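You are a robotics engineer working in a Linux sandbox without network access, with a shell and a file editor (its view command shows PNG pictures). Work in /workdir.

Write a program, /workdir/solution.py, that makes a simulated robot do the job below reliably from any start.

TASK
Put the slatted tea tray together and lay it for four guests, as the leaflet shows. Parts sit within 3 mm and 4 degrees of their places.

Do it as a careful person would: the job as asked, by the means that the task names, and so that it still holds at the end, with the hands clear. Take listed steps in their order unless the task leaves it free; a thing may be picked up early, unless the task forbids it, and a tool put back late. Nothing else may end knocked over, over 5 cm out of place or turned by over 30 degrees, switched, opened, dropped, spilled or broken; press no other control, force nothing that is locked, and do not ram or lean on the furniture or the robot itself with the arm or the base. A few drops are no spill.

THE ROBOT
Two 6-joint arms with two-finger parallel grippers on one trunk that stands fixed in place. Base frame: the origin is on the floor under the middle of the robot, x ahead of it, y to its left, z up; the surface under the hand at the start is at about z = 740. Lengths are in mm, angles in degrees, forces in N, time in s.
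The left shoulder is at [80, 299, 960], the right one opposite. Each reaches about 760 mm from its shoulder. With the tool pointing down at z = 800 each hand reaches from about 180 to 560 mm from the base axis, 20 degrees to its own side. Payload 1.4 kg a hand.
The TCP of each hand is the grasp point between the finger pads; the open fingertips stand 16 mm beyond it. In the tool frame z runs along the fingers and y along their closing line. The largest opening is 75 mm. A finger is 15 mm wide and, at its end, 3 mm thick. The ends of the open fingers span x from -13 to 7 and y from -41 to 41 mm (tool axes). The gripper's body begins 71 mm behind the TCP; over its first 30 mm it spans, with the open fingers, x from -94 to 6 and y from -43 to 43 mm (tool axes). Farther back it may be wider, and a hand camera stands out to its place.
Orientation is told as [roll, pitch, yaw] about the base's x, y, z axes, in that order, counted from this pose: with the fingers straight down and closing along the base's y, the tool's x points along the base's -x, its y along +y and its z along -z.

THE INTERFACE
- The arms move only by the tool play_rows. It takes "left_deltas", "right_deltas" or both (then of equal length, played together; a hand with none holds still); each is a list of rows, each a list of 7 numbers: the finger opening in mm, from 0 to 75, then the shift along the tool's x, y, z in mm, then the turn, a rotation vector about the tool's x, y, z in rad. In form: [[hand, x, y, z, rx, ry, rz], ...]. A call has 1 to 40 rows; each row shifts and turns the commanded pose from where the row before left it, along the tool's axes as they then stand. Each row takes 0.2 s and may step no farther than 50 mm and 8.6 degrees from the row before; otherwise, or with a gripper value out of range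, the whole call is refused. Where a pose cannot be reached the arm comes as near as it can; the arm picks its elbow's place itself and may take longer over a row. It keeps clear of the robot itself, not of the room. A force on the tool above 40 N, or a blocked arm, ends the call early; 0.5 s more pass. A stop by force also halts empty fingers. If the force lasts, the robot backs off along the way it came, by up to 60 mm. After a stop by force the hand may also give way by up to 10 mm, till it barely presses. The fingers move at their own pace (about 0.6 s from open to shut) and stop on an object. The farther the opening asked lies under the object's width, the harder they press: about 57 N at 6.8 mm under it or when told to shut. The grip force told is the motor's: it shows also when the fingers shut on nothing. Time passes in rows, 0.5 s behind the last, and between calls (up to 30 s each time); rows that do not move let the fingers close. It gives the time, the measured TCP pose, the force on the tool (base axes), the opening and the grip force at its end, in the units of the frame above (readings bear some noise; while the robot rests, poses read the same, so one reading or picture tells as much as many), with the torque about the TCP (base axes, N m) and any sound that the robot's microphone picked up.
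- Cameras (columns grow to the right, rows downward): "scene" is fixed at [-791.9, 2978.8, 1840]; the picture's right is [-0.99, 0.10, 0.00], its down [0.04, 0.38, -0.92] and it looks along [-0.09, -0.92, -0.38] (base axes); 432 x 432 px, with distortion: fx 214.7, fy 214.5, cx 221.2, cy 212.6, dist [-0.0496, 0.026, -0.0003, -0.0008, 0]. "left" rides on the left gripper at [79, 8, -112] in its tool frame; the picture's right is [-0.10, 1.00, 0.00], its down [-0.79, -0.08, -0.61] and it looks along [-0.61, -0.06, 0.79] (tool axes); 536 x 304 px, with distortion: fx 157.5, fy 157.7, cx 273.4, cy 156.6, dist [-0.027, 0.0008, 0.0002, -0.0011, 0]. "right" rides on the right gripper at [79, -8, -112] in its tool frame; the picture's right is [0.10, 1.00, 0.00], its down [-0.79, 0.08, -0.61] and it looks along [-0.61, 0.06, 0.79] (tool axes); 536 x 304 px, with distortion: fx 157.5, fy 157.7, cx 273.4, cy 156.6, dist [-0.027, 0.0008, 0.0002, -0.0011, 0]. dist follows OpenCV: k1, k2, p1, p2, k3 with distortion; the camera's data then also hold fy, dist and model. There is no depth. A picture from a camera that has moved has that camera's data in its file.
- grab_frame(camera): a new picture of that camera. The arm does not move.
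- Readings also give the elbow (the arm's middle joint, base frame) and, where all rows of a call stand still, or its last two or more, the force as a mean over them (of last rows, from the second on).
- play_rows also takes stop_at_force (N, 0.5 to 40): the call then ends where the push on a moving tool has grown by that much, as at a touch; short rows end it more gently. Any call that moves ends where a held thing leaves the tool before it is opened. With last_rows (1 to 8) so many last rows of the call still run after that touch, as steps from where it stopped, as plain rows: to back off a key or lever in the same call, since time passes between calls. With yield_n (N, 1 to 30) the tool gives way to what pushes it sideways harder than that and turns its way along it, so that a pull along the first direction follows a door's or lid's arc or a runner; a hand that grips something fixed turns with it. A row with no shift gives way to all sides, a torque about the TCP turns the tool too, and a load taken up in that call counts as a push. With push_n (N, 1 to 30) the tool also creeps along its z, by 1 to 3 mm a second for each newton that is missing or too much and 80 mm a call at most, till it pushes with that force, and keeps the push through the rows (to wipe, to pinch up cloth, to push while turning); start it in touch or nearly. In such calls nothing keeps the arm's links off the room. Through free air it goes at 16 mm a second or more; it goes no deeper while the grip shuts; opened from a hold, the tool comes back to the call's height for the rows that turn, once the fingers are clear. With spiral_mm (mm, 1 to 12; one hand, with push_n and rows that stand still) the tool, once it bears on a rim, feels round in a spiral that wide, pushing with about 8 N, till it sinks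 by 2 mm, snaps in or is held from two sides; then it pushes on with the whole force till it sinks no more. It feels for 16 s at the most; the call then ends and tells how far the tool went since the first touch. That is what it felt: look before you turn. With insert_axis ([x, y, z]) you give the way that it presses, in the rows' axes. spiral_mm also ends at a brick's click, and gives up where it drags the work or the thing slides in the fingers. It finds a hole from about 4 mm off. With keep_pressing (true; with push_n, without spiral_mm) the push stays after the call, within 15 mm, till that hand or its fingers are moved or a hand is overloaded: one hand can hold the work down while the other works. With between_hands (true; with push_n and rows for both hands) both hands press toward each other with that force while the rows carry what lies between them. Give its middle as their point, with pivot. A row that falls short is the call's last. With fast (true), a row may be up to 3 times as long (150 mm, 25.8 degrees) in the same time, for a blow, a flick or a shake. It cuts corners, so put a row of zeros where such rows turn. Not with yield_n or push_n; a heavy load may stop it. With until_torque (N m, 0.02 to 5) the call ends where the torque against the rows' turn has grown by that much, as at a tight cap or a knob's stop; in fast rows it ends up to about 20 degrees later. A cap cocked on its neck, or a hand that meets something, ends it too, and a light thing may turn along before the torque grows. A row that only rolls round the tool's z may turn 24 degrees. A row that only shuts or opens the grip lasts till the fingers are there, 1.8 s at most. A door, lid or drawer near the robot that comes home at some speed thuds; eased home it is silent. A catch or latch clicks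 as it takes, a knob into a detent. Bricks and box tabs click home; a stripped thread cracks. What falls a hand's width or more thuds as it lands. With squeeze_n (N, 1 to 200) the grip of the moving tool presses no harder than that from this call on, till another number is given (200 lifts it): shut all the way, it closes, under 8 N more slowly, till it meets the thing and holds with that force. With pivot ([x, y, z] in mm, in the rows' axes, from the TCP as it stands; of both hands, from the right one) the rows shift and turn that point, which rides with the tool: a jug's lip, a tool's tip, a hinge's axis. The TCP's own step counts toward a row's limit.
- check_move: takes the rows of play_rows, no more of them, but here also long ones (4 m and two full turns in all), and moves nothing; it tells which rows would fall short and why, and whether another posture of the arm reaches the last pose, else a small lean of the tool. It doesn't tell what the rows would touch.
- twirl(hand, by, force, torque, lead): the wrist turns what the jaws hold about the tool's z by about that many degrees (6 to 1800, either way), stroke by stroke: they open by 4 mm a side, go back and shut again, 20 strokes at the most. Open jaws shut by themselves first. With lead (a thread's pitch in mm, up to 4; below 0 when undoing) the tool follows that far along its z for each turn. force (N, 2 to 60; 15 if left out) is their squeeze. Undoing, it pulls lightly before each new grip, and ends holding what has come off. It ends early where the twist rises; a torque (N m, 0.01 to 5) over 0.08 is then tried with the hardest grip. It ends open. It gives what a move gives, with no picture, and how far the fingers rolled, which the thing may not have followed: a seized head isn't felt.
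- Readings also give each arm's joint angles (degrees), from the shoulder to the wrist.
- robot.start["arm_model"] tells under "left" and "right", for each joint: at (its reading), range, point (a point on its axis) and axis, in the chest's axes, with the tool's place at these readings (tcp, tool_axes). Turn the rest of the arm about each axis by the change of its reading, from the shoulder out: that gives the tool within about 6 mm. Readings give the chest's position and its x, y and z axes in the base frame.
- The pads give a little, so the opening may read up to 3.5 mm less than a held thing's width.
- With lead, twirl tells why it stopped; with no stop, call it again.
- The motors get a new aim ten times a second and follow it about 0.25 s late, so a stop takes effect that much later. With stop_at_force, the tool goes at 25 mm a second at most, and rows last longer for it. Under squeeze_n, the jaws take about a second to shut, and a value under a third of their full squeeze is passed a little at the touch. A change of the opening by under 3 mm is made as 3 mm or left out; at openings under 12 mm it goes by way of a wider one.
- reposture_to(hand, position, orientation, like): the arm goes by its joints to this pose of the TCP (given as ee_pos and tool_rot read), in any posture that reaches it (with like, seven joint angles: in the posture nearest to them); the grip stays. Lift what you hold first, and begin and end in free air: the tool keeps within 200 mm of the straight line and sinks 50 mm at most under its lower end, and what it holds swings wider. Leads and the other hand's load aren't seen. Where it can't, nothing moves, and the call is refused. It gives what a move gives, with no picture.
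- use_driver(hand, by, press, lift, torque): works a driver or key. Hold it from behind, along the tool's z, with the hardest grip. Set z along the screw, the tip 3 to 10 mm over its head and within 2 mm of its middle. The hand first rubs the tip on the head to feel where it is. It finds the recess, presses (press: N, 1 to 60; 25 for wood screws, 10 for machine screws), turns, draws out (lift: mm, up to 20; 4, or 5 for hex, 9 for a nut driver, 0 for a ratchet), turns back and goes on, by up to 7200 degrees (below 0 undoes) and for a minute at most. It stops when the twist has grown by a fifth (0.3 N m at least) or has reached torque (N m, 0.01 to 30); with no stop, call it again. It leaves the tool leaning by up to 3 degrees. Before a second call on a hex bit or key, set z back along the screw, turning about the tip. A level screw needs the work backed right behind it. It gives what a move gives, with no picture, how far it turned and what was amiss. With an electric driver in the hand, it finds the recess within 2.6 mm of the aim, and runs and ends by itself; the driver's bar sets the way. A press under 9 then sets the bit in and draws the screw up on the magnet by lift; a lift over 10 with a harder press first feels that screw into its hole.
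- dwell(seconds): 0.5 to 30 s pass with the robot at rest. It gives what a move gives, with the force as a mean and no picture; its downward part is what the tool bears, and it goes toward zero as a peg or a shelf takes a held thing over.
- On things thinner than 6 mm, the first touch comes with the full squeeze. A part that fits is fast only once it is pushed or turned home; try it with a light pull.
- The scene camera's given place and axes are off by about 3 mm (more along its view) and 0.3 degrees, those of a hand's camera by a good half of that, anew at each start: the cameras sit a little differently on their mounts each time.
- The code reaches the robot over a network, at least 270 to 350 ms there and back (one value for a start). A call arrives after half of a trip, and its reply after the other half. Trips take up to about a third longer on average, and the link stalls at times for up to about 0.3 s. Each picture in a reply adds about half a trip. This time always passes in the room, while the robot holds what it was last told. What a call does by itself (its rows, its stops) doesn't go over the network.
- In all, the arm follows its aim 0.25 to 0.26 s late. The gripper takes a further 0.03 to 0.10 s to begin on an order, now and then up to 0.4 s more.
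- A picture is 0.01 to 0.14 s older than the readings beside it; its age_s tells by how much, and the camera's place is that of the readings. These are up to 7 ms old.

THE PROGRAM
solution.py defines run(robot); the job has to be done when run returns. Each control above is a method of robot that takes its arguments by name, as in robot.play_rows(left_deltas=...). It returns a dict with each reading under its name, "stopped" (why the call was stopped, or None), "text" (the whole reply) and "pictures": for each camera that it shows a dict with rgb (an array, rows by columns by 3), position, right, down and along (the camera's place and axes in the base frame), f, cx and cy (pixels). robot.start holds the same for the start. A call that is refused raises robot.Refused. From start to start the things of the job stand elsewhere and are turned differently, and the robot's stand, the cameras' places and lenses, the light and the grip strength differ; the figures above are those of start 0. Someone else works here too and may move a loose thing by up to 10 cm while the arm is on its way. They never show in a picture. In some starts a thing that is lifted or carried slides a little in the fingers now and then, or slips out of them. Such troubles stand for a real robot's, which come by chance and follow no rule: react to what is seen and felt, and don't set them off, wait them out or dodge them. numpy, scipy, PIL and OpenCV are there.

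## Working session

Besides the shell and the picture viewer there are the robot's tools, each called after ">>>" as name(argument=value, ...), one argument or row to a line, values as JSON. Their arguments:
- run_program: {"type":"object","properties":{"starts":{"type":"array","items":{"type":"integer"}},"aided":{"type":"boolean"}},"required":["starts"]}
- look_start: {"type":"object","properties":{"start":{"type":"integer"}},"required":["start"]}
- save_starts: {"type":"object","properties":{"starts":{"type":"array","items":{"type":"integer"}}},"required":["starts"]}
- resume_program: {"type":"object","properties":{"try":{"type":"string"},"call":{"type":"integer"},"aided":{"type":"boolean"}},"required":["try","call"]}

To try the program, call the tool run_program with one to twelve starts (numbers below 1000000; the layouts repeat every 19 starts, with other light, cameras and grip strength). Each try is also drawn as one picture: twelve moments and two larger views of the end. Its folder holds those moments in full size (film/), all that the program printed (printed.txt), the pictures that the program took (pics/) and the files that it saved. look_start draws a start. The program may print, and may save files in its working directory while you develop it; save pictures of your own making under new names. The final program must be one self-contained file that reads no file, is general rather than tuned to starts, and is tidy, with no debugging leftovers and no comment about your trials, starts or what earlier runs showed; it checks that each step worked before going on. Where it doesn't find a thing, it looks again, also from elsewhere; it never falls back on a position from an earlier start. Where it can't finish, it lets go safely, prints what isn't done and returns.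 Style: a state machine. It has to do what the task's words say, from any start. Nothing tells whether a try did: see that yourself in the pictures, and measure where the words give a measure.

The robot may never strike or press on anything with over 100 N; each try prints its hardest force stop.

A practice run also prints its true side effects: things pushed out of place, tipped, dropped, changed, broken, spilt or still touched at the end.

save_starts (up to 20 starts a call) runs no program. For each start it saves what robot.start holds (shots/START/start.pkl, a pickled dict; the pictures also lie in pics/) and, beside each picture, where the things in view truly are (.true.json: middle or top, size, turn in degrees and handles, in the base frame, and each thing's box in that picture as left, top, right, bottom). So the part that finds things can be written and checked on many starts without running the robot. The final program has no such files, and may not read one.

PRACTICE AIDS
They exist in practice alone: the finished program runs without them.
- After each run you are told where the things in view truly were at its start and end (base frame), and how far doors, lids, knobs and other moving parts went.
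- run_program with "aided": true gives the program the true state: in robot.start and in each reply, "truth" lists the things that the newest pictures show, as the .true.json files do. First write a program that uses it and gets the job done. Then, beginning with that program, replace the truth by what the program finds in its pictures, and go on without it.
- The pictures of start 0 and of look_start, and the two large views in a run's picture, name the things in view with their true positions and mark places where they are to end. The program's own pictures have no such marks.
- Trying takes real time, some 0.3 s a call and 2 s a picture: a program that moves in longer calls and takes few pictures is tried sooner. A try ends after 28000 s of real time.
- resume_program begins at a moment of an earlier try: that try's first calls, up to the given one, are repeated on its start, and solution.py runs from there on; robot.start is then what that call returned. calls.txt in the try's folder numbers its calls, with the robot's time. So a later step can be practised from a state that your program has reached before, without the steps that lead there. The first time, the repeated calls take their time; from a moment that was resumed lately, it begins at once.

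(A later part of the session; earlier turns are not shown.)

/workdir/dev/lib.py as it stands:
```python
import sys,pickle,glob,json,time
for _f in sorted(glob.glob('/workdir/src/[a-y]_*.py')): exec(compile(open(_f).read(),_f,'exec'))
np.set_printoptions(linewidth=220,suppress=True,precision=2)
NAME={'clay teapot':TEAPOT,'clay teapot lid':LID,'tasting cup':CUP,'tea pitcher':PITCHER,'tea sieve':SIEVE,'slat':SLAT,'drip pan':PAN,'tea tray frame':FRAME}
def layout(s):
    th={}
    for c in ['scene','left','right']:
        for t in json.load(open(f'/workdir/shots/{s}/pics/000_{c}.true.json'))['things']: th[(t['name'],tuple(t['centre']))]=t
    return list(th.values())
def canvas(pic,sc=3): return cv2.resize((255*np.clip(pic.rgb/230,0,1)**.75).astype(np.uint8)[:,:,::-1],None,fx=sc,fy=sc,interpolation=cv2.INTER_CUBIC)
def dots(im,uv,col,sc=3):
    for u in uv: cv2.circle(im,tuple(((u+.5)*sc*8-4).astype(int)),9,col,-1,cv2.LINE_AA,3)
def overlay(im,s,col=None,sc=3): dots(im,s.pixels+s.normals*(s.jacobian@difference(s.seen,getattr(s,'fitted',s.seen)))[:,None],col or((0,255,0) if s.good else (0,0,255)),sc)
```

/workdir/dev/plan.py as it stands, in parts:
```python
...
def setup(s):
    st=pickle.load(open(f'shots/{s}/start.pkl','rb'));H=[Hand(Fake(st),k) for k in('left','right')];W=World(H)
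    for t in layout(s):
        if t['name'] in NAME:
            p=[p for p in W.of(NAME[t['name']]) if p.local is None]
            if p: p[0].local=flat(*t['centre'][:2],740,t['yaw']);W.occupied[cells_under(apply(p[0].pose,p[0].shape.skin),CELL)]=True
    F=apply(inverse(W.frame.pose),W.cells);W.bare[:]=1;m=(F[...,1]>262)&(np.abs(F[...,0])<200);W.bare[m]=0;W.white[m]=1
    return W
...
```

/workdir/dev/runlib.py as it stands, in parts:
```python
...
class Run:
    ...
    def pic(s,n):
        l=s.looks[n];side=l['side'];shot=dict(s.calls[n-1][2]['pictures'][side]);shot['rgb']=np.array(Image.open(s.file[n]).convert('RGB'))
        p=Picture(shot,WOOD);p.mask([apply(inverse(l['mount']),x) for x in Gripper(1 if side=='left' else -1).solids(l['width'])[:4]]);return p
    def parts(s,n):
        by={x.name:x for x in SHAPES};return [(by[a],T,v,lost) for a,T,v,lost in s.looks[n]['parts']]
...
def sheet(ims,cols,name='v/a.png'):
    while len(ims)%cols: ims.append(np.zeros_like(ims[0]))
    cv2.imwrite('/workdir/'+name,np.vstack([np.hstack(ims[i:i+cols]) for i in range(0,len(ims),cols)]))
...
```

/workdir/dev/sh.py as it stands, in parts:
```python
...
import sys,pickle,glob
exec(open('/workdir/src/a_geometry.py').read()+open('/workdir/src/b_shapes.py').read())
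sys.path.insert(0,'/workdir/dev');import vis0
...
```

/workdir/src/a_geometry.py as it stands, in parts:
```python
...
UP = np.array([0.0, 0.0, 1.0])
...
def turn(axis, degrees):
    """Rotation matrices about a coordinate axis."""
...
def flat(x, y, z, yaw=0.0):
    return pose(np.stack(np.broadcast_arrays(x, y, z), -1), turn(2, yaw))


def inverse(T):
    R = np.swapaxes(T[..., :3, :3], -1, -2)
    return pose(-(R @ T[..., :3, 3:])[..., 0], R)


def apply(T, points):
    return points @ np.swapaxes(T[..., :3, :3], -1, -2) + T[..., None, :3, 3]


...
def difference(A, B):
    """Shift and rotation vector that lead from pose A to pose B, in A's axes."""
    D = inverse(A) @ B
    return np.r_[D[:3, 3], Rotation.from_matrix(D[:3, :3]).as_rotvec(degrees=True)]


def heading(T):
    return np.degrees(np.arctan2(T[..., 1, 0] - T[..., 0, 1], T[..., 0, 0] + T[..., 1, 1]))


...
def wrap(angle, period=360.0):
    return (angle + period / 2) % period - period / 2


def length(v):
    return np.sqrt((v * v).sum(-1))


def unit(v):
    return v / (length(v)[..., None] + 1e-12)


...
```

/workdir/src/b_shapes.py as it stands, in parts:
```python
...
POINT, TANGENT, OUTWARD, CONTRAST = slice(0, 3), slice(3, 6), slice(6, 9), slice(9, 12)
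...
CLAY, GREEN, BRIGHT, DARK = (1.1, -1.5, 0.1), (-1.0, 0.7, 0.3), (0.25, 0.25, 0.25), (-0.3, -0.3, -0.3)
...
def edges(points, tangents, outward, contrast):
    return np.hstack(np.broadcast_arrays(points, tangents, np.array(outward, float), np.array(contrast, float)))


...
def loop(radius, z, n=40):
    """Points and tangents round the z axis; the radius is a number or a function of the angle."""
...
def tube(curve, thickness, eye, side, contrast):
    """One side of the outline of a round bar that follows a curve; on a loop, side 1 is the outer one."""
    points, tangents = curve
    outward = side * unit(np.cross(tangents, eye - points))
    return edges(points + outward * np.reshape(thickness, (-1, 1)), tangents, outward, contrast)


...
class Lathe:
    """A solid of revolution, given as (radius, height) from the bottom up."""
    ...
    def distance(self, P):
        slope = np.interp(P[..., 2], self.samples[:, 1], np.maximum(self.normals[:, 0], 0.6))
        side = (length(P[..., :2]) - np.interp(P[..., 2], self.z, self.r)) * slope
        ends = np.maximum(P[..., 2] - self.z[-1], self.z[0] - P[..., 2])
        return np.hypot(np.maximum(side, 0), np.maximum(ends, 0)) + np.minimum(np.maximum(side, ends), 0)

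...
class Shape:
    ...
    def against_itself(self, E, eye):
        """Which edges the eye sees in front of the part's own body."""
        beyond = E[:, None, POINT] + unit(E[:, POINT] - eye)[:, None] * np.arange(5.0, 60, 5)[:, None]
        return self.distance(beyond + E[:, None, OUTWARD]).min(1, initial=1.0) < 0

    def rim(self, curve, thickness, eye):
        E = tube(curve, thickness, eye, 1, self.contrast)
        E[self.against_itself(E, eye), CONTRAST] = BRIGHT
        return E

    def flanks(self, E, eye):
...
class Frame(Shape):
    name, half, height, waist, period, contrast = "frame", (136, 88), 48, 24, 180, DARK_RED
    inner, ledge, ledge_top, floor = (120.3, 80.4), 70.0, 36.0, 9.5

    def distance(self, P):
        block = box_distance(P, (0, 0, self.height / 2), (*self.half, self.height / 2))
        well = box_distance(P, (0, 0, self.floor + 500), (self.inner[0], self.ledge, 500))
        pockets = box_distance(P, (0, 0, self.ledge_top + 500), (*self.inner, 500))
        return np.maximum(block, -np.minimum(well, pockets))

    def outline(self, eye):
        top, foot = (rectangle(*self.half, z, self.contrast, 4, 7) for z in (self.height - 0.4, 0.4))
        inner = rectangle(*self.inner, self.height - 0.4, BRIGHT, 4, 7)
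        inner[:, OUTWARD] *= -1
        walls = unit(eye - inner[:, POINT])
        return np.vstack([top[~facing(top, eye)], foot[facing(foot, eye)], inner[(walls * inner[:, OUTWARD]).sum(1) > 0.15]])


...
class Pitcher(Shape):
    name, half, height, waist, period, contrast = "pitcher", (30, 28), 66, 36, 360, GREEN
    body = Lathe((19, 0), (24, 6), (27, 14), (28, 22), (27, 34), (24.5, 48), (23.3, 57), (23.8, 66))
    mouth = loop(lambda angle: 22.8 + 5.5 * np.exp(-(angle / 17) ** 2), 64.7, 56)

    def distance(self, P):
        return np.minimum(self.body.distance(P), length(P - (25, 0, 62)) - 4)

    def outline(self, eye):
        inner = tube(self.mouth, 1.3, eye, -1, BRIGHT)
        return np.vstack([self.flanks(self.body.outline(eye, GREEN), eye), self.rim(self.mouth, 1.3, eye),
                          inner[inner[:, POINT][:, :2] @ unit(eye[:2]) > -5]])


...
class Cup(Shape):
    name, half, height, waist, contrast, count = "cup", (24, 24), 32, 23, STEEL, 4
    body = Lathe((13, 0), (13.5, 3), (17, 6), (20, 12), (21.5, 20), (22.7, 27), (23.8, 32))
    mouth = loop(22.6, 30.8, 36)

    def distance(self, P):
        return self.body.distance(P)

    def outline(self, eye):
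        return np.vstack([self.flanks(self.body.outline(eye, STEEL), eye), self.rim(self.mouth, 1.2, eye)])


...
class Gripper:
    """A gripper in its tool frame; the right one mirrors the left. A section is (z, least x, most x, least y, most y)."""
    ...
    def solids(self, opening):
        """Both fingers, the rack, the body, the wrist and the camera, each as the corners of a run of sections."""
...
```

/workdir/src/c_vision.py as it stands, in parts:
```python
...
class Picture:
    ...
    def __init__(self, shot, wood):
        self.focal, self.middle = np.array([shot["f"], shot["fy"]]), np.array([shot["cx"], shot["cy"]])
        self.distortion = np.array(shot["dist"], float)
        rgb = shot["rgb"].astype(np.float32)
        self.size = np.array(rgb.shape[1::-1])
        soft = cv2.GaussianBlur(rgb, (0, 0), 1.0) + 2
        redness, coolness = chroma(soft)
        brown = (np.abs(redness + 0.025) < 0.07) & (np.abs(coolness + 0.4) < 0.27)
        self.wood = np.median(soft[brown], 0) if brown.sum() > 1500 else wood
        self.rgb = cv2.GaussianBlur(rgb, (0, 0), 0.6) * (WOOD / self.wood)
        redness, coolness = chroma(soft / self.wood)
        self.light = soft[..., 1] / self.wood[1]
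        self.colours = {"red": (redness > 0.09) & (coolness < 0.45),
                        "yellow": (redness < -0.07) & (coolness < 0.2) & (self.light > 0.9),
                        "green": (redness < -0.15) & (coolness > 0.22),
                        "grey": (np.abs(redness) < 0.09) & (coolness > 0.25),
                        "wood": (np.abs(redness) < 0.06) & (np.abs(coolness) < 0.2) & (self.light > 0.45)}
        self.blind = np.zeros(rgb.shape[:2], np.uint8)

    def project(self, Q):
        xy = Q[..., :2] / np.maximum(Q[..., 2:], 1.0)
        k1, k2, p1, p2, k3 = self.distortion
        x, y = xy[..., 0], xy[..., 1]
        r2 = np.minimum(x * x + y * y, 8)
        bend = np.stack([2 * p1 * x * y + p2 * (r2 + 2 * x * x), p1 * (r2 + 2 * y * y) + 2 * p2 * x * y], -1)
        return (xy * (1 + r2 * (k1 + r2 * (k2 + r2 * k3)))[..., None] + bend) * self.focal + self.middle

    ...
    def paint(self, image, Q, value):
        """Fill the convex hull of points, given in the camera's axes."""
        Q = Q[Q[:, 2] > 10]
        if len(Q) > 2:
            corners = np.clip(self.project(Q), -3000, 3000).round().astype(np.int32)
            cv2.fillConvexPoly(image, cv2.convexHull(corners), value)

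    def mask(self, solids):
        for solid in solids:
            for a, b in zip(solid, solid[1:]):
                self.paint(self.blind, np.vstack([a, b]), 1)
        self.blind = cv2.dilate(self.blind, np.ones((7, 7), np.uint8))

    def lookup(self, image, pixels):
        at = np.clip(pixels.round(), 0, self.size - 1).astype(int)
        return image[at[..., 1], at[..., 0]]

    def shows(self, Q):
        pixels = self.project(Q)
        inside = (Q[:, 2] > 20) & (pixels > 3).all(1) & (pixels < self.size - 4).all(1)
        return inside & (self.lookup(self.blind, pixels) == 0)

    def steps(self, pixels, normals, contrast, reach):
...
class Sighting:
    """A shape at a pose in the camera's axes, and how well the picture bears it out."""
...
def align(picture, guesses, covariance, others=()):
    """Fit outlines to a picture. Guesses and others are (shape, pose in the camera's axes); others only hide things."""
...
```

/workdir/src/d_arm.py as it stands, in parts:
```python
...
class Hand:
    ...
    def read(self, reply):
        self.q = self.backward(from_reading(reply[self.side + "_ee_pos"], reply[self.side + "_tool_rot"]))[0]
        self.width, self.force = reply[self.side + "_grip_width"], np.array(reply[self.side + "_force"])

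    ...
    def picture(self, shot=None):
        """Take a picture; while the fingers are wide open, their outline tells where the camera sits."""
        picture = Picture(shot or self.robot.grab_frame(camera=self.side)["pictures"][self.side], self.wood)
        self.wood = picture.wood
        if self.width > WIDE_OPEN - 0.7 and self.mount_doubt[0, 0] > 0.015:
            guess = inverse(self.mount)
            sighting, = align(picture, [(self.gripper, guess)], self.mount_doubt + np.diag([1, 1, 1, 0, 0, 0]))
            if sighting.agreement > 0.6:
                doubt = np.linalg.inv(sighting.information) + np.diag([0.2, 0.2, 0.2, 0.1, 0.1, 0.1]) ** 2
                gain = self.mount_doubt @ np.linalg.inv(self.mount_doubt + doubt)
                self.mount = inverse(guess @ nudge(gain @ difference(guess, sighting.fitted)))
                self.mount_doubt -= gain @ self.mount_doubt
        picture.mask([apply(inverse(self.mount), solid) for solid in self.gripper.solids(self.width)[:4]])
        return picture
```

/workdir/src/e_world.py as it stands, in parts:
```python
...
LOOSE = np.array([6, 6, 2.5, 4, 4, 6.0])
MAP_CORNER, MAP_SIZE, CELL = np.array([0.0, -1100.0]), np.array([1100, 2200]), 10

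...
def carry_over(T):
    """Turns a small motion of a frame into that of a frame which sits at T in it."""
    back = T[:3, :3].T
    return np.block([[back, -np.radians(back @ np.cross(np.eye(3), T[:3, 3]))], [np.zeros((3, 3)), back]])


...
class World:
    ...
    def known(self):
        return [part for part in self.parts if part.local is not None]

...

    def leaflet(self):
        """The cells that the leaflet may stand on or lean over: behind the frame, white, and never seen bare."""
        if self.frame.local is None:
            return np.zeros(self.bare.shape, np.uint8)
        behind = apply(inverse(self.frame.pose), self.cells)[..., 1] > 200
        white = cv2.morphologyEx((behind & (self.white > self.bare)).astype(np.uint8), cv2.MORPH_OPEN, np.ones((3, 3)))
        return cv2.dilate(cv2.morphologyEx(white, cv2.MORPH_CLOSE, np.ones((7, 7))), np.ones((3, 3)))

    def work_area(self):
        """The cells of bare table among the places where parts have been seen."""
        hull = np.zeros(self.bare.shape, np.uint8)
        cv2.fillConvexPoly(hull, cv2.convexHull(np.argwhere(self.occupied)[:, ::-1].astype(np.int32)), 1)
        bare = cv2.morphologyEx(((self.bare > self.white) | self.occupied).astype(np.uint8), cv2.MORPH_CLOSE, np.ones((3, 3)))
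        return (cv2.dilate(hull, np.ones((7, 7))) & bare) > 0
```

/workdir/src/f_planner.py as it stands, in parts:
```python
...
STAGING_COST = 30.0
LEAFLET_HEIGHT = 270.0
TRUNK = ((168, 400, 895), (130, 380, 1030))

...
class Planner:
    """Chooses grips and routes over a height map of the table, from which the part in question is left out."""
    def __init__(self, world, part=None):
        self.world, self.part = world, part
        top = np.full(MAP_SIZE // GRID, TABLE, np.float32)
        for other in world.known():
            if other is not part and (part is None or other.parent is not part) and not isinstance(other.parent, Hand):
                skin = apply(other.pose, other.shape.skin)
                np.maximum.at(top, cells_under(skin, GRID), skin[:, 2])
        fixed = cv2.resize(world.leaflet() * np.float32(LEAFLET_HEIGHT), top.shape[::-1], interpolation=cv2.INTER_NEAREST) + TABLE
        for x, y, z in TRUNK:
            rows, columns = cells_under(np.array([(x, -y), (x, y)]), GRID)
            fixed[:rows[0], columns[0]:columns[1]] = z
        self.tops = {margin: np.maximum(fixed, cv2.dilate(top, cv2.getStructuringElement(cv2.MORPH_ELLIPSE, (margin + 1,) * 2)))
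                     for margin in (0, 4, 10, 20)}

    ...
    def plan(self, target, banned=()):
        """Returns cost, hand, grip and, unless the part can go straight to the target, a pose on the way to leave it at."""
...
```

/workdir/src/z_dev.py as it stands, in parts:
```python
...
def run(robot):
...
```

View /workdir/v/a.png

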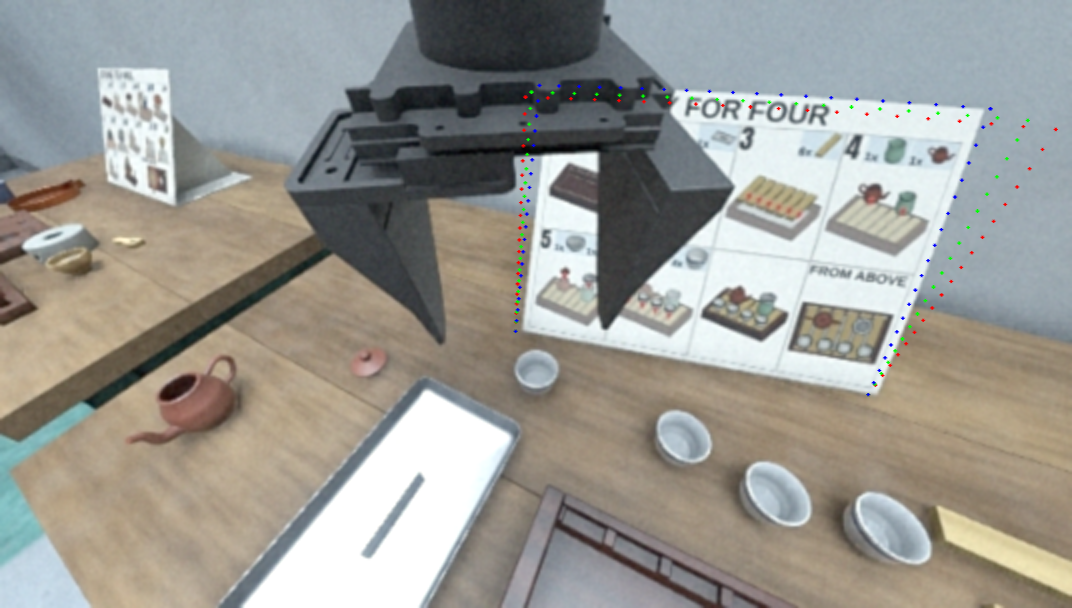

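```bash
cd /workdir && python3 - <<'E'
s=open('src/c_vision.py').read()
s=s.replace('''    def mask(self, solids):
        for solid in solids:
            for a, b in zip(solid, solid[1:]):
                self.paint(self.blind, np.vstack([a, b]), 1)
''','''    def mask(self, gripper, opening, mount):
        self.opening, self.mount = opening, mount
        for solid in gripper.solids(opening)[:4]:
            for a, b in zip(solid, solid[1:]):
                self.paint(self.blind, apply(inverse(mount), np.vstack([a, b])), 1)
''')
s=s.replace('''        return inside & (self.lookup(self.blind, pixels) == 0)
''','''        x, y, z = apply(self.mount, Q).T
        in_front = (x > 8) & (z < 10) | (np.abs(y) < self.opening / 2 - 1) & (self.opening > 25) & (z > -55) & (z < 5)
        return inside & (in_front | (self.lookup(self.blind, pixels) == 0))
''')
s=s.replace('''        self.blind = np.zeros(rgb.shape[:2], np.uint8)
''','''        self.blind, self.opening, self.mount = np.zeros(rgb.shape[:2], np.uint8), 0.0, np.eye(4)
''')
open('src/c_vision.py','w').write(s)
s=open('src/d_arm.py').read()
s=s.replace("picture.mask([apply(inverse(self.mount), solid) for solid in self.gripper.solids(self.width)[:4]])","picture.mask(self.gripper, self.width, self.mount)")
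open('src/d_arm.py','w').write(s)
s=open('dev/runlib.py').read()
s=s.replace("p.mask([apply(inverse(l['mount']),x) for x in Gripper(1 if side=='left' else -1).solids(l['width'])[:4]])","p.mask(Gripper(1 if side=='left' else -1),l['width'],l['mount'])")
open('dev/runlib.py','w').write(s)
E
cat > dev/ba.py <<'E'
# calibrate shapes against the truth: python3 dev/ba.py stride run...
from runlib import *
_j=Sighting.judge
def judge(s,p,o,w,f): s.offset,s.w=o,w;_j(s,p,o,w,f)
Sighting.judge=judge
def fields(sh,E):
    P,O=E[:,POINT],E[:,OUTWARD];r=unit(P*(1,1,0));Z=np.tile(UP,(len(P),1));F={};m=lambda a:a[:,None]*1.0
    if sh in(SLAT,PAN,FRAME):
        outer=(P*O).sum(1)>0
        for k,a in enumerate('xy'):
            F[a]=O*m(outer&(np.abs(O[:,k])>.5))
            if sh is FRAME: F['in'+a]=-O*m(~outer&(np.abs(O[:,k])>.5))
        if sh is PAN: F['z']=Z
        return F
    loop_=(sh.brim if sh is LID else sh.mouth)[0];C=P-O*1.2;d=length(C[:,None]-loop_);rim=d.min(1)<0.9
    T=E[:,TANGENT];side=((np.cross(O,T))*(sh._eye-P)).sum(1)
    outer=(unit(np.cross(T,sh._eye-P))*O).sum(1)>0
    F['r']=r*m(rim);F['z']=Z*m(rim);F['tout']=O*m(rim&outer&(E[:,CONTRAST]!=BRIGHT).any(1));F['tself']=O*m(rim&outer&(E[:,CONTRAST]==BRIGHT).all(1));F['tin']=O*m(rim&~outer)
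    if sh is PITCHER:
        a=np.degrees(np.arctan2(P[:,1],P[:,0]))
        for k in(0,10,20,35): F[f'lip{k}']=r*m(rim*np.interp(np.abs(a),[0,10,20,35,55],np.array([0,10,20,35,55])==k))
        F['lipz']=Z*m(rim*np.exp(-(a/17)**2))
    body=~rim&(np.abs(sh.body.distance(P))<.5)
    if sh in(PITCHER,CUP,TEAPOT):
        for k,z in enumerate(sh.body.z): F[f'b{z:.0f}']=r*m(body*np.interp(P[:,2],sh.body.z,np.arange(len(sh.body.z))==k))
    if sh is TEAPOT:
        for nm,sg in(('sp',1),('ha',-1)):
            on=~rim&~body&(P[:,0]*sg>0);pts=(sh.spout if sg>0 else sh.handle);i=length(P[:,None]-pts[0]).argmin(1);N=np.cross(pts[1][i],(0,1,0));u=i/(len(pts[0])-1)
            for k in range(4):
                h=np.interp(u,np.linspace(0,1,4),np.arange(4)==k);F[f'{nm}n{k}']=N*m(on*h);F[f'{nm}t{k}']=O*m(on*h)
    return F
def process(R,n):
    l=R.looks[n];items=[];others=[]
    for sh,T,v,lost in R.parts(n):
        ts=[t for t in l['truth'] or [] if NAME.get(t['name']) is sh]
        t=ts and min(ts,key=lambda t:length(np.array(t['centre'][:2])-T[:2,3]))
        if lost: continue
        if t and length(np.array(t['centre'][:2])-T[:2,3])<25 and v:
            z=t['foot_top_z'][0];yaw=heading(T)+(wrap(t['yaw']-heading(T),sh.period) if sh.period else 0)
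            rest=t['tilt']==0 and z in(740,776,788) or (sh in(LID,SIEVE) and z>800 and l['width']>70)
            items.append((sh,T,flat(*t['centre'][:2],z,yaw),rest))
        else: others.append((sh,T))
    fixed=[i for i in items if i[3]]
    if len(fixed)<3: return
    A=np.array([i[1][:2,3] for i in fixed]);B=np.array([i[2][:2,3] for i in fixed]);a,b=A-A.mean(0),B-B.mean(0);th=np.degrees(np.arctan2((a[:,0]*b[:,1]-a[:,1]*b[:,0]).sum(),(a*b).sum()))
    G=flat(*B.mean(0),0,th)@flat(*-A.mean(0),0);cam=G@l['cam'];back=inverse(cam);pic=R.pic(n);k=len(items)
    seen=[back@(T if rest else G@E) for sh,E,T,rest in items]
    M=np.vstack([carry_over(S) for S in seen]);C=M@np.diag([3,3,3,1,1,1.])**2@M.T+np.diag(np.concatenate([[.4,.4,.05,.03,.03,.4] if i[3] else [2,2,3,2,2,2] for i in items])**2)
    S=align(pic,[(i[0],s) for i,s in zip(items,seen)],C,[(sh,back@G@T) for sh,T in others])
    rows=[]
    for j,(s,s0) in enumerate(zip(S,seen)):
        if not s.good or length(s.eye)>420: continue
        s.shape._eye=s.eye;J=np.zeros((len(s.w),6*k));J[:,6*j:6*j+6]=s.jacobian
        rows.append((J,s.offset-s.jacobian@difference(s.seen,s0),s.w,{(s.shape.name,a):(s.jacobian[:,:3]*f).sum(1) for a,f in fields(s.shape,s.edges).items()}|{('px',s.shape.name):1.0*(s.edges[:,CONTRAST]==s.shape.contrast).all(1)}))
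    return rows and (rows,C)
if __name__=='__main__':
    D=[]
    for a in sys.argv[2:]:
        name,*rng=a.split(':');R=Run(name);ns=[n for n in sorted(R.looks) if not rng or int(rng[0])<=n<=int(rng[1])]
        D+=[d for d in(process(R,n) for n in ns[::int(sys.argv[1])]) if d]
    keys=sorted({k for rows,_ in D for r in rows for k in r[3]});H=np.zeros((len(keys),)*2);g=np.zeros(len(keys))
    for rows,C in D:
        J,y,w=(np.concatenate([r[i] for r in rows]) for i in range(3));S=np.vstack([np.stack([r[3].get(k,0*r[1]) for k in keys],1) for r in rows])
        X=np.linalg.inv(J.T@(J*w[:,None])+np.linalg.inv(C));B=S.T@(J*w[:,None]);H+=S.T@(S*w[:,None])-B@X@B.T;g+=S.T@(w*y)-B@X@(J.T@(w*y))
    print(len(D),'pictures')
    for px in(1e-3,1):
        Cv=np.linalg.inv(H+np.diag([1/(px if k[0]=='px' else 1.0)**2 for k in keys])*10);x=Cv@g
        for nm in sorted({k[0] for k in keys}):
            if nm!='px' or px==1: print(f'{nm:9s}',*[f'{k[1]} {x[i]:+.1f}'+('?' if Cv[i,i]>.03 else '') for i,k in enumerate(keys) if k[0]==nm and Cv[i,i]<.09])
        print()
E
python3 - <<'E'
s=open('/workdir/src/b_shapes.py').read()
s=s.replace("mouth = loop(lambda angle: 22.8 + 5.5 * np.exp(-(angle / 17) ** 2), 64.7, 56)","mouth = loop(lambda angle: 23.5 + 6.5 * np.exp(-(angle / 17) ** 2), 64.7, 56)")
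open('/workdir/src/b_shapes.py','w').write(s)
E
time python3 dev/ba.py 2 011_start1:0:620
```

```text
107 pictures
cup       b12 +0.8 b20 -0.6 b27 +0.0 b3 -0.7 b32 +0.5 b6 -0.2 r +0.3 tin +0.2 tout -0.1 tself -0.3 z +0.7
drip pan  x +0.2? y +0.2 z +0.0?
frame     inx +0.3 iny +0.0 x -0.5 y -0.2
lid       r +0.1? tout +0.3?
pitcher   b14 -0.0 b22 +0.2 b34 +0.1 b48 +0.5 b57 +1.2 b6 -0.8 b66 +1.0? lip0 -0.2 lip10 -0.2 lip20 -0.0 lip35 +0.1 lipz -0.2 r +0.7 tin +0.2 tout -0.1 tself -0.5 z +0.9
sieve     r +0.3? tout +0.2? z +0.4?
slat      x -0.2 y -0.3
teapot    b13 +0.2? b20 +0.2? b30 +0.2? b43 +0.1? b53 +0.1? b6 +0.1? han0 +0.1? han1 -0.5? han2 +0.3? hat0 +0.0? hat1 -0.0? hat2 -0.1? hat3 -0.1? r -0.1? spn0 +0.1? spn1 -0.2? spt0 +0.0? spt1 +0.1? tin +0.0? tout +0.1? z -0.2?

cup       b12 +0.6 b20 -0.8 b27 -0.1 b3 -0.9 b32 +0.4 b6 -0.4 r +0.3 tin +0.1? tout -0.2 tself -0.3 z +0.7
drip pan  x +0.1? y -0.0? z -0.1?
frame     inx +0.3 iny +0.0 x -0.9 y -0.6
lid       r +0.0? tout +0.1?
pitcher   b14 -0.2 b22 +0.0 b34 -0.0 b48 +0.4 b57 +1.1 b6 -1.0? b66 +0.9? lip0 -0.2 lip10 -0.2 lip20 -0.0 lip35 +0.1 lipz -0.2 r +0.7 tin +0.3 tout -0.2 tself -0.5 z +0.9
px        cup +0.1 drip pan +0.3 frame +0.3 lid +0.2? pitcher +0.1 sieve +0.3 slat +0.1 teapot +0.2
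sieve     r +0.1? tout -0.1? z +0.4?
slat      x -0.3 y -0.5
teapot    b13 +0.1? b20 +0.2? b30 +0.1? b43 +0.1? b53 +0.0? b6 +0.0? han0 +0.1? han1 -0.5? han2 +0.3? hat0 -0.0? hat1 -0.2? hat2 -0.2? hat3 -0.1? r -0.1? spn0 +0.1? spn1 -0.2? spt0 -0.0? spt1 +0.0? tin -0.0? tout +0.0? z -0.2?

real	0m10.770s
user	0m20.208s
sys	0m0.330s
```

```bash
cd /workdir && python3 - <<'E'
s=open('src/b_shapes.py').read()
s=s.replace('''        E[self.against_itself(E, eye), CONTRAST] = BRIGHT
        return E
''','''        own = self.against_itself(E, eye)
        E[own, POINT] -= 0.35 * E[own, OUTWARD]
        E[own, CONTRAST] = BRIGHT
        return E
''')
s=s.replace("Lathe((19, 0), (24, 6), (27, 14), (28, 22), (27, 34), (24.5, 48), (23.3, 57), (23.8, 66))","Lathe((19, 0), (23.2, 6), (27, 14), (28.1, 22), (27.1, 34), (25, 48), (24.5, 57), (25, 66))")
s=s.replace("loop(lambda angle: 23.5 + 6.5 * np.exp(-(angle / 17) ** 2), 64.7, 56)","loop(lambda angle: 24.2 + 6.3 * np.exp(-(angle / 17) ** 2), 65.6, 56)")
s=s.replace("inner = tube(self.mouth, 1.3, eye, -1, BRIGHT)","inner = tube(self.mouth, 1.5, eye, -1, BRIGHT)").replace("self.rim(self.mouth, 1.3, eye)","self.rim(self.mouth, 1.2, eye)")
s=s.replace('"pitcher", (30, 28)','"pitcher", (32, 28)').replace("length(P - (25, 0, 62)) - 4","length(P - (27, 0, 62)) - 4")
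s=s.replace("Lathe((13, 0), (13.5, 3), (17, 6), (20, 12), (21.5, 20), (22.7, 27), (23.8, 32))","Lathe((12.5, 0), (13, 3), (16.8, 6), (20.3, 12), (21.2, 20), (22.7, 27), (24, 32))").replace("loop(22.6, 30.8, 36)","loop(22.9, 31.5, 36)")
s=s.replace("70.0, 36.0, 9.5","70.0, 36.0, 7.8")
open('src/b_shapes.py','w').write(s)
s=open('src/e_world.py').read()
i=s.index("    def leaflet(self):");j=s.index("    def work_area")
s=s[:i]+'''    def leaflet(self):
        """How high the leaflet may stand over each cell: it is white, stands behind the frame and leans back."""
        spots = apply(inverse(self.frame.pose), self.cells) if self.frame.local is not None else 0 * self.cells
        white = cv2.morphologyEx(((spots[..., 1] > 200) & (self.white > self.bare)).astype(np.uint8), cv2.MORPH_OPEN, np.ones((3, 3)))
        white = cv2.morphologyEx(white, cv2.MORPH_CLOSE, np.ones((7, 7)))
        near = (white > 0) & (np.abs(spots[..., 0]) < 350)
        if not near.any():
            return white * np.float32(LEAFLET_HEIGHT)
        depths = [spots @ turn(2, angle)[:, 1] for angle in range(-30, 31, 2)]
        depth = max((depth - depth[near].min() for depth in depths), key=lambda depth: np.exp(-depth[near] / 20).sum())
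        rise = np.where(depth > -15, LEAFLET_SLOPE * (depth + 18), np.inf)
        return (cv2.dilate(white, np.ones((3, 3))) * np.minimum(rise, LEAFLET_HEIGHT)).astype(np.float32)

'''+s[j:]
s=s.replace("MAP_CORNER, MAP_SIZE, CELL =","LEAFLET_HEIGHT, LEAFLET_SLOPE = 270.0, 2.0\nMAP_CORNER, MAP_SIZE, CELL =")
open('src/e_world.py','w').write(s)
s=open('src/f_planner.py').read()
s=s.replace("LEAFLET_HEIGHT = 270.0\n","").replace("world.leaflet() * np.float32(LEAFLET_HEIGHT)","world.leaflet()")
open('src/f_planner.py','w').write(s)
s=open('dev/plan.py').read()
s=s.replace("m=(F[...,1]>262)&(np.abs(F[...,0])<200);","S=np.vstack([apply(inverse(W.frame.pose)@p.pose,p.shape.skin) for p in W.known()]);y0=max(275,S[np.abs(S[:,0])<230][:,1].max()+20);m=(F[...,1]>y0)&(np.abs(F[...,0])<210);")
open('dev/plan.py','w').write(s)
E
python3 dev/ba.py 2 011_start1:0:620 | sed -n 1,9p | cut -c1-200; (python3 dev/plan.py 0 1 2 3 4 5 6 7 8 9 > /tmp/a.txt & python3 dev/plan.py 10 11 12 13 14 15 16 17 18 > /tmp/b.txt; wait); cat /tmp/a.txt /tmp/b.txt
```

```text
107 pictures
cup       b12 +0.7 b20 -0.6 b27 -0.3 b3 -0.8 b32 +0.4 b6 +0.0 r +0.1 tin +0.1 tout -0.1 tself +0.1 z +0.2
drip pan  x +0.2? y +0.3 z +0.1?
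frame     inx +0.3 iny +0.1 x -0.5 y -0.2
lid       r +0.0? tout +0.2? z -0.6?
pitcher   b14 -0.0 b22 +0.0 b34 -0.1 b48 +0.2 b57 +0.0 b6 -0.2? b66 +0.5 lip0 -0.1 lip10 -0.0 lip20 +0.0 lip35 +0.0 lipz -0.1 r +0.2 tin +0.2 tout -0.1 tself -0.2 z +0.2
sieve     r +0.3? tout +0.2? z +0.5?
slat      x -0.2 y -0.3
teapot    b13 +0.2? b20 +0.3? b30 +0.1? b43 +0.1? b53 +0.1? b6 +0.0? han0 -0.0? han1 -0.5? han2 +0.3? hat0 +0.0? hat1 -0.0? hat2 -0.1? hat3 -0.1? r -0.1? spn0 +0.1? spn1 -0.2? spt0 +0.0? spt1 +0.1? ti
0 4s drippa:l0 slat1:l0 slat2:l0 slat3:l0 slat4:l0 slat5:l-30(55)>l0 slat6:l50(74)>l0 pitche:r0(30)>l0 teapot:l30(35) sieve:l0 lid:l-10(17) cup1:l0^180 cup2:l10^180 cup3:l30(35)^182 cup 4:?
1 3s drippa:l0 slat1:l0 slat2:l0 slat3:l0 slat4:l0 slat5:l0 slat6:l0 pitche:r0(35)>l0 teapot:l38(55)>l0 sieve:l0 lid:l30(35)^171 cup1:l0 cup2:l0^181 cup3:l0^191 cup4:l0^185
2 2s drippa:l0 slat1:l0 slat2:l0 slat3:l0 slat4:l0 slat5:l-20(30) slat6:NONE[243. 313.] pitche:l-20(29) teapot:NONE[462. 853.] sieve:l0 lid:l38(50) cup1:l0^180 cup2:l0^181 cup3:l30(35)^182 cup 4:?
3 4s drippa:l38(50) slat1:l20(33) slat2:r0(44)>l10 slat3:r0(39)>l10 slat4:r0 slat5:r-10(34)^196 slat6:r10(39) pitche:r0 teapot:NONE[802. 307.] sieve:r0 lid:l38(52) cup1:r0(31)>l0 cup2:r20(28)^181 cup3:r38(55)^181 cup4:NONE[699.   1.]
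4 3s drippa:l0 slat1:l0 slat2:l0 slat3:l0 slat4:l0 slat5:l0 slat6:NONE[609.  63.] pitche:l10(17) teapot:NONE[509. 823.] sieve:l0 lid:l38(50)^175 cup1:l0 cup2:l0^181 cup3:l0^185 cup4:l30(36)^183
5 6s drippa:l0 slat1:l0 slat2:l0 slat3:l0 slat4:l10 slat5:l10 slat6:r45(65)>l0 pitche:l20(25) teapot:l30(42) sieve:r0(30)>l0 lid:l0 cup1:l0^180 cup2:l0^181 cup3:l20(20)^184 cup4:l30(35)^185
6 4s drippa:l0 slat1:l0 slat2:l0 slat3:l0 slat4:l0 slat5:l10 slat6:r45(71)>l0 pitche:r0(30)>l0 teapot:l30(43) sieve:l0 lid:l0 cup1:l0^180 cup2:l0^181 cup3:l-10(18)^186 cup4:l-20(29)^189
7 3s drippa:l0 slat1:l0 slat2:l0 slat3:l0 slat4:l0 slat5:l0 slat6:l38(61)>l0 pitche:r0(30)>l0 teapot:NONE[458. 823.] sieve:l0 lid:l-20(29) cup1:l0^180 cup2:l0^181 cup3:l20(27)^182 cup 4:?
8 3s drippa:l0 slat1:l0 slat2:l0 slat3:l0 slat4:l0 slat5:l0 slat6:l10(16) pitche:NONE[670.  72.] teapot:l20(20) sieve:l0 lid:l0 cup1:l0 cup2:l0^181 cup3:l0^187 cup4:l0^185
9 3s drippa:l0 slat1:l0 slat2:l0 slat3:l0 slat4:l0 slat5:l-10(16) slat6:NONE[654.  59.] pitche:r0(30)>l0 teapot:l50(68)>l0 sieve:l0 lid:l30(35) cup1:l0^180 cup2:l10^181 cup3:l30(41)^182 cup4:l30(42)^183
10 3s drippa:l0 slat1:l0 slat2:l0 slat3:l0 slat4:l0 slat5:l38(59)>l0 slat6:NONE[209.  95.] pitche:l0 teapot:l38(56)>l0 sieve:l0 lid:l0 cup1:l0^180 cup2:l0^181 cup3:l-10^186 cup4:l0^181
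11 3s drippa:r0 slat1:r0 slat2:r0 slat3:r0 slat4:r0 slat5:r0 slat6:r0 pitche:r10(16) teapot:l0(30)>r0 sieve:r0 lid:r0 cup1:r0^180 cup2:r0^180 cup3:r0^188 cup 4:?
12 3s drippa:l0 slat1:l0 slat2:l0 slat3:l0 slat4:l0 slat5:l0 slat6:l30(43) pitche:l20(20) teapot:l30(55)>l0 sieve:l38(50)^191 lid:l0 cup1:l0^180 cup2:l0^181 cup3:l-10^186 cup 4:?
13 4s drippa:r0 slat1:r0 slat2:r0 slat3:r0 slat4:r0 slat5:r0 slat6:r45(99)>r0 pitche:r0 teapot:l0(30)>r0 sieve:r0 lid:r0 cup1:r0 cup2:r0^182 cup3:r0^190 cup4:r-10(16)^182
14 4s drippa:l0 slat1:l0 slat2:l0 slat3:l0 slat4:l0 slat5:l-10(21) slat6:l38(67)>l0 pitche:r0(33)>l0 teapot:l30(48)>l0 sieve:l0 lid:NONE[579. 779.] cup1:l0^180 cup2:l0^180 cup3:l0^188 cup4:l-20(29)^189
15 4s drippa:l0 slat1:l0 slat2:l0 slat3:l0 slat4:l0 slat5:l10 slat6:l38(68)>l0 pitche:r0(31)>l0 teapot:l30(36) sieve:l0 lid:l45(62)>l0 cup1:l0^180 cup2:l0^180 cup3:l20(26)^183 cup4:l-20(28)^189
16 3s drippa:l0 slat1:l0 slat2:l0 slat3:l0 slat4:l0 slat5:l0 slat6:l0 pitche:l0 teapot:l38(56) sieve:l0 lid:l0 cup1:l0 cup2:l0^181 cup3:l0^189 cup4:l30(39)^183
17 4s drippa:l0 slat1:l0 slat2:l0 slat3:l0 slat4:l0 slat5:l-10 slat6:l50(87)>l0 pitche:r0(32)>l0 teapot:l38(57) sieve:l0 lid:l20(24) cup1:l0^180 cup2:l0^180 cup3:l0^186 cup4:l0^184
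18 3s drippa:l0 slat1:l0 slat2:l0 slat3:l0 slat4:l0 slat5:NONE[601. 156.] slat6:NONE[681.   2.] pitche:l20(20) teapot:NONE[432. 872.] sieve:r0(30)>l0 lid:l30(35) cup1:l0^180 cup2:l20(20)^182 cup3:l10(37)^182 cup4:NONE[671. 670.]
```

```bash
cd /workdir && cat > /tmp/l.py <<'E'
import sys;sys.path.insert(0,'/workdir/dev')
from lib import *
rows=[]
for s in range(19):
    for t in layout(s):
        if t['name'] in NAME:
            c=np.array(t['centre'][:2]);o=[]
            for sg in(1,-1):
                d=c-(60,300*sg);o.append((round(length(d)),round(wrap(t['yaw']-np.degrees(np.arctan2(d[1],d[0]))))))
            o.sort()
            sh=NAME[t['name']]
            if o[0][0]>(555 if sh is SLAT else 600) or sh is SLAT and c[0]<250: rows.append((sh.name,o[0][0],s,tuple(c.astype(int).tolist()),t['yaw'],o))
for r in sorted(rows): print(*r)
E
python3 /tmp/l.py
cat > dev/top.py <<'E'
from plan import *
ims=[]
for s in [int(a) for a in sys.argv[1:]]:
    W=setup(s);P=Planner(W);im=cv2.applyColorMap(np.clip((P.tops[0]-740)*2.5+(P.tops[0]>741)*50,0,255).astype(np.uint8),cv2.COLORMAP_VIRIDIS)
    for sg in(1,-1):
        for r in(490,670): cv2.circle(im,(int((300*sg+1100)/2),30),r//2,(200,200,200))
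    im=np.ascontiguousarray(im[:450,350:1050][::-1,::-1]);cv2.putText(im,str(s),(5,25),0,.8,(255,255,255),2);ims.append(im)
while len(ims)%2: ims.append(0*im)
cv2.imwrite('v/a.png',np.vstack([np.hstack(ims[i:i+2]) for i in range(0,len(ims),2)]))
E
python3 dev/top.py 2 3 4 10 18 8
```

```text
cup 604 9 (618, 531) 151.0 [(604, 129), (1001, 95)]
cup 605 9 (665, 318) -96.0 [(605, -98), (865, -142)]
cup 618 3 (635, -73) -37.0 [(618, -59), (685, -4)]
cup 705 3 (699, 1) 34.0 [(705, 59), (706, 9)]
cup 714 18 (671, 670) -177.0 [(714, 152), (1146, 125)]
lid 616 2 (547, 677) -93.0 [(616, -131), (1092, -157)]
lid 633 4 (235, 908) 101.0 [(633, 27), (1221, 19)]
lid 637 3 (694, 362) 7.0 [(637, 1), (917, -39)]
lid 656 15 (633, 619) 2.0 [(656, -27), (1083, -56)]
lid 706 14 (579, 779) 101.0 [(706, 58), (1197, 37)]
pitcher 651 8 (670, 72) -50.0 [(651, -30), (714, -81)]
sieve 614 12 (599, -5) 88.0 [(614, 59), (619, 118)]
slat 183 2 (243, 313) 3.0 [(183, -1), (640, -70)]
slat 203 3 (236, -198) -44.0 [(203, -74), (528, 27)]
slat 224 4 (240, 166) 2.0 [(224, 39), (500, -67)]
slat 233 3 (209, -121) -52.0 [(233, -102), (447, 19)]
slat 249 8 (231, 119) 0.0 [(249, 47), (453, -68)]
slat 252 16 (228, 112) -3.0 [(252, 45), (445, -71)]
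slat 253 10 (209, 95) 1.0 [(253, 55), (422, -68)]
slat 270 13 (220, -518) -6.0 [(270, 48), (834, 73)]
slat 273 12 (223, 81) -2.0 [(273, 51), (414, -69)]
slat 291 11 (233, -534) -1.0 [(291, 53), (852, 77)]
slat 294 1 (231, 61) -6.0 [(294, 48), (399, -71)]
slat 299 17 (216, 45) 3.0 [(299, 62), (379, -63)]
slat 560 18 (601, 156) -2.0 [(560, 13), (708, -42)]
slat 565 0 (571, 60) -4.0 [(565, 21), (625, -39)]
slat 566 2 (583, 84) 1.0 [(566, 23), (649, -35)]
slat 597 12 (621, 97) -77.0 [(597, -57), (687, -112)]
slat 598 4 (609, 63) 3.0 [(598, 26), (658, -30)]
slat 618 13 (602, -597) 5.0 [(618, 34), (1048, 64)]
slat 625 5 (615, 12) -25.0 [(625, 2), (637, -54)]
slat 634 10 (635, 34) 47.0 [(634, 72), (665, 17)]
slat 641 9 (654, 59) -10.0 [(641, 12), (694, -41)]
slat 652 6 (646, 15) -72.0 [(652, -46), (665, -100)]
slat 656 7 (659, 32) 67.0 [(656, 91), (685, 38)]
slat 670 15 (662, 7) -128.0 [(670, -102), (676, -155)]
slat 673 14 (672, 21) 65.0 [(673, 90), (691, 37)]
slat 676 17 (692, 61) -153.0 [(676, -132), (728, 177)]
slat 689 18 (681, 2) -20.0 [(689, 6), (691, -46)]
slat 690 0 (737, 167) 94.0 [(690, 105), (822, 59)]
teapot 604 6 (434, 774) -100.0 [(604, -152), (1137, -171)]
teapot 616 1 (318, 859) -161.0 [(616, 134), (1187, 122)]
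teapot 617 10 (459, 770) 161.0 [(617, 111), (1142, 91)]
teapot 627 16 (359, 851) -50.0 [(627, -112), (1189, -125)]
teapot 657 7 (458, 823) 138.0 [(657, 85), (1191, 68)]
teapot 675 9 (535, 779) 47.0 [(675, 2), (1179, -19)]
teapot 682 18 (432, 872) 176.0 [(682, 119), (1230, 104)]
teapot 684 2 (462, 853) -55.0 [(684, -109), (1221, -126)]
teapot 689 4 (509, 823) 29.0 [(689, -20), (1209, -39)]
teapot 742 3 (802, 307) 14.0 [(742, 13), (959, -25)]
```

View /workdir/v/a.png

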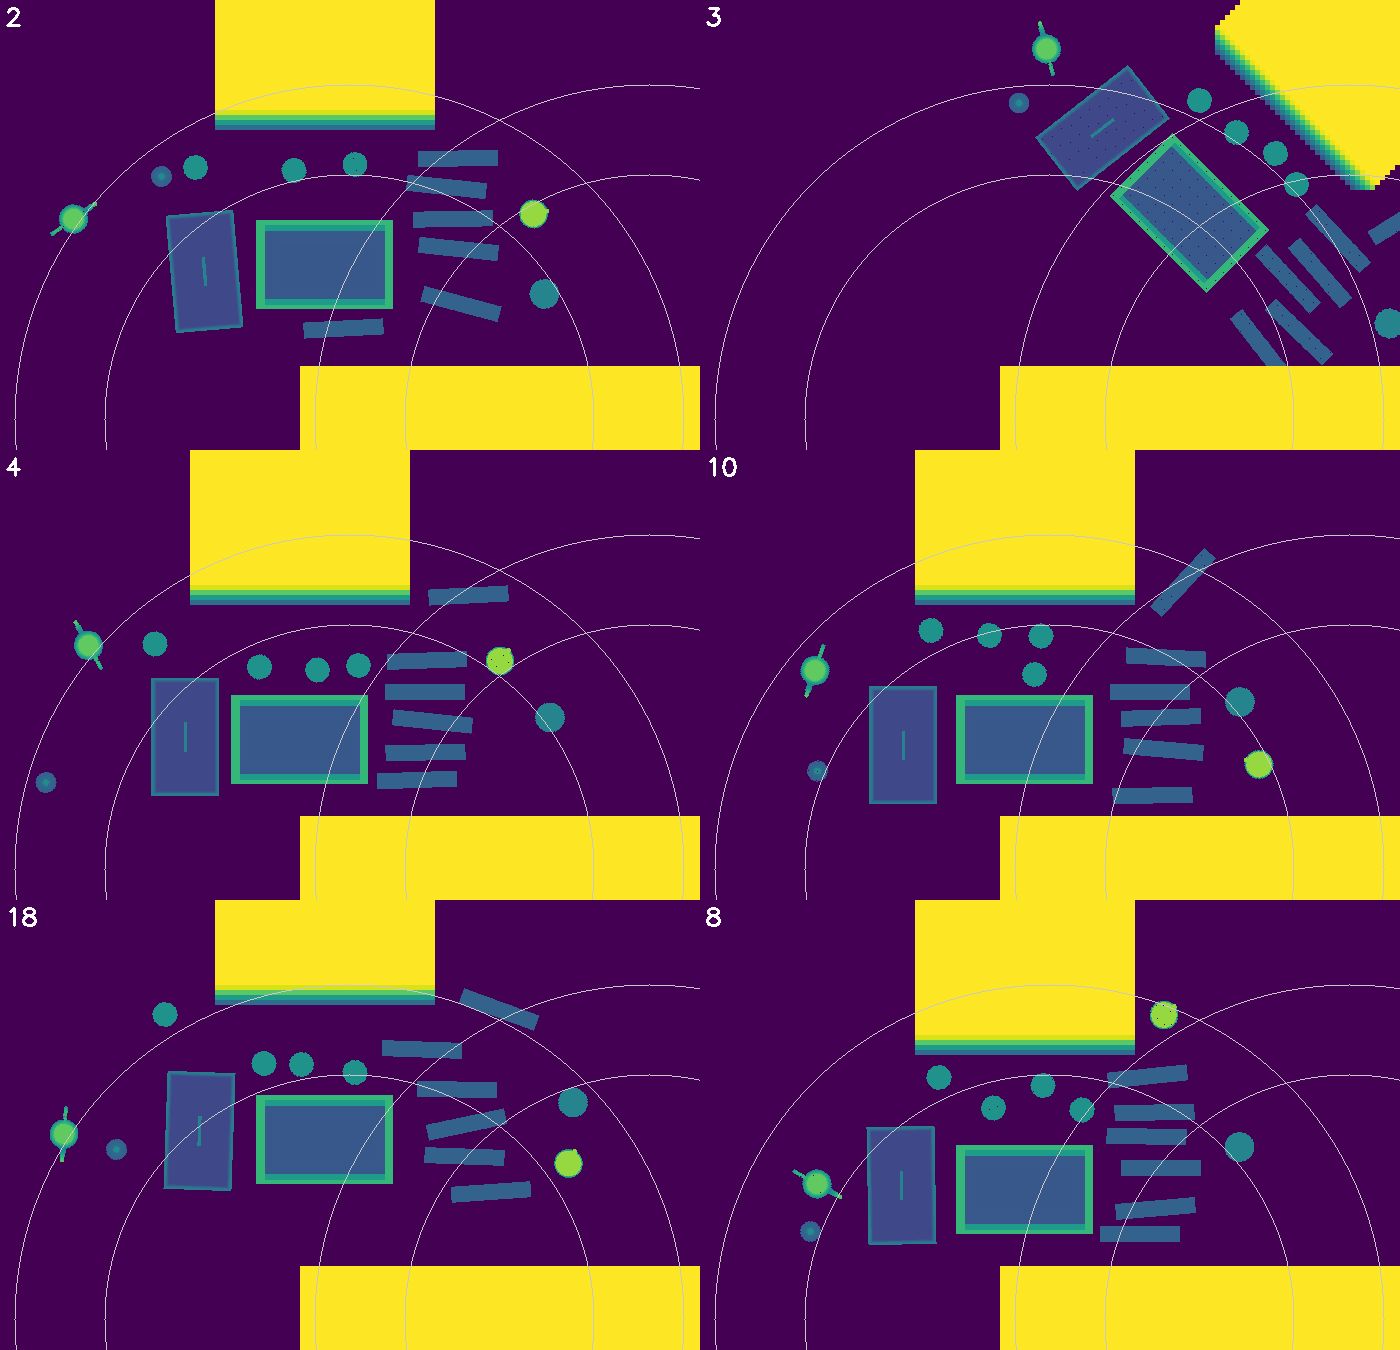

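```bash
cd /workdir && cat > /tmp/l.py <<'E'
import sys;sys.path.insert(0,'/workdir/dev')
from runlib import *
R=Run('011_start1');ims=[]
sc=[]
for n in sorted(R.looks)[:170]:
    c=R.looks[n]['cam'];Q=apply(inverse(c),np.array([[160,-100,860.]]))[0];sc.append((Q[2]/length(Q),n,c[2,3].round()))
sc.sort(reverse=True);print(sc[:12])
for n in (sc[0][1],sc[5][1]):
    l=R.looks[n];p=R.pic(n);im=canvas(p,2)
    for x,z,col in((160,890,(0,0,255)),(160,830,(0,255,0)),(190,740,(255,0,0))):
        P=np.linspace((x,-400,z),(x,400,z),41);Q=apply(inverse(l['cam']),P);dots(im,p.project(Q[Q[:,2]>.3*length(Q)]),col,2)
    ims.append(np.ascontiguousarray(im[::-1,::-1]))
sheet(ims[:2],1)
E
python3 /tmp/l.py
```

```text
[(np.float64(0.8313320622018693), 189, np.float64(939.0)), (np.float64(0.8218769793581603), 161, np.float64(979.0)), (np.float64(0.7971725715693264), 174, np.float64(966.0)), (np.float64(0.7948254050213371), 85, np.float64(932.0)), (np.float64(0.7815556409149298), 163, np.float64(957.0)), (np.float64(0.7711086952172539), 202, np.float64(896.0)), (np.float64(0.7553031076862032), 191, np.float64(889.0)), (np.float64(0.749182393266827), 104, np.float64(909.0)), (np.float64(0.7446486572566431), 194, np.float64(881.0)), (np.float64(0.7405175097342369), 197, np.float64(879.0)), (np.float64(0.7386854059643668), 187, np.float64(979.0)), (np.float64(0.721913829766352), 151, np.float64(931.0))]
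```

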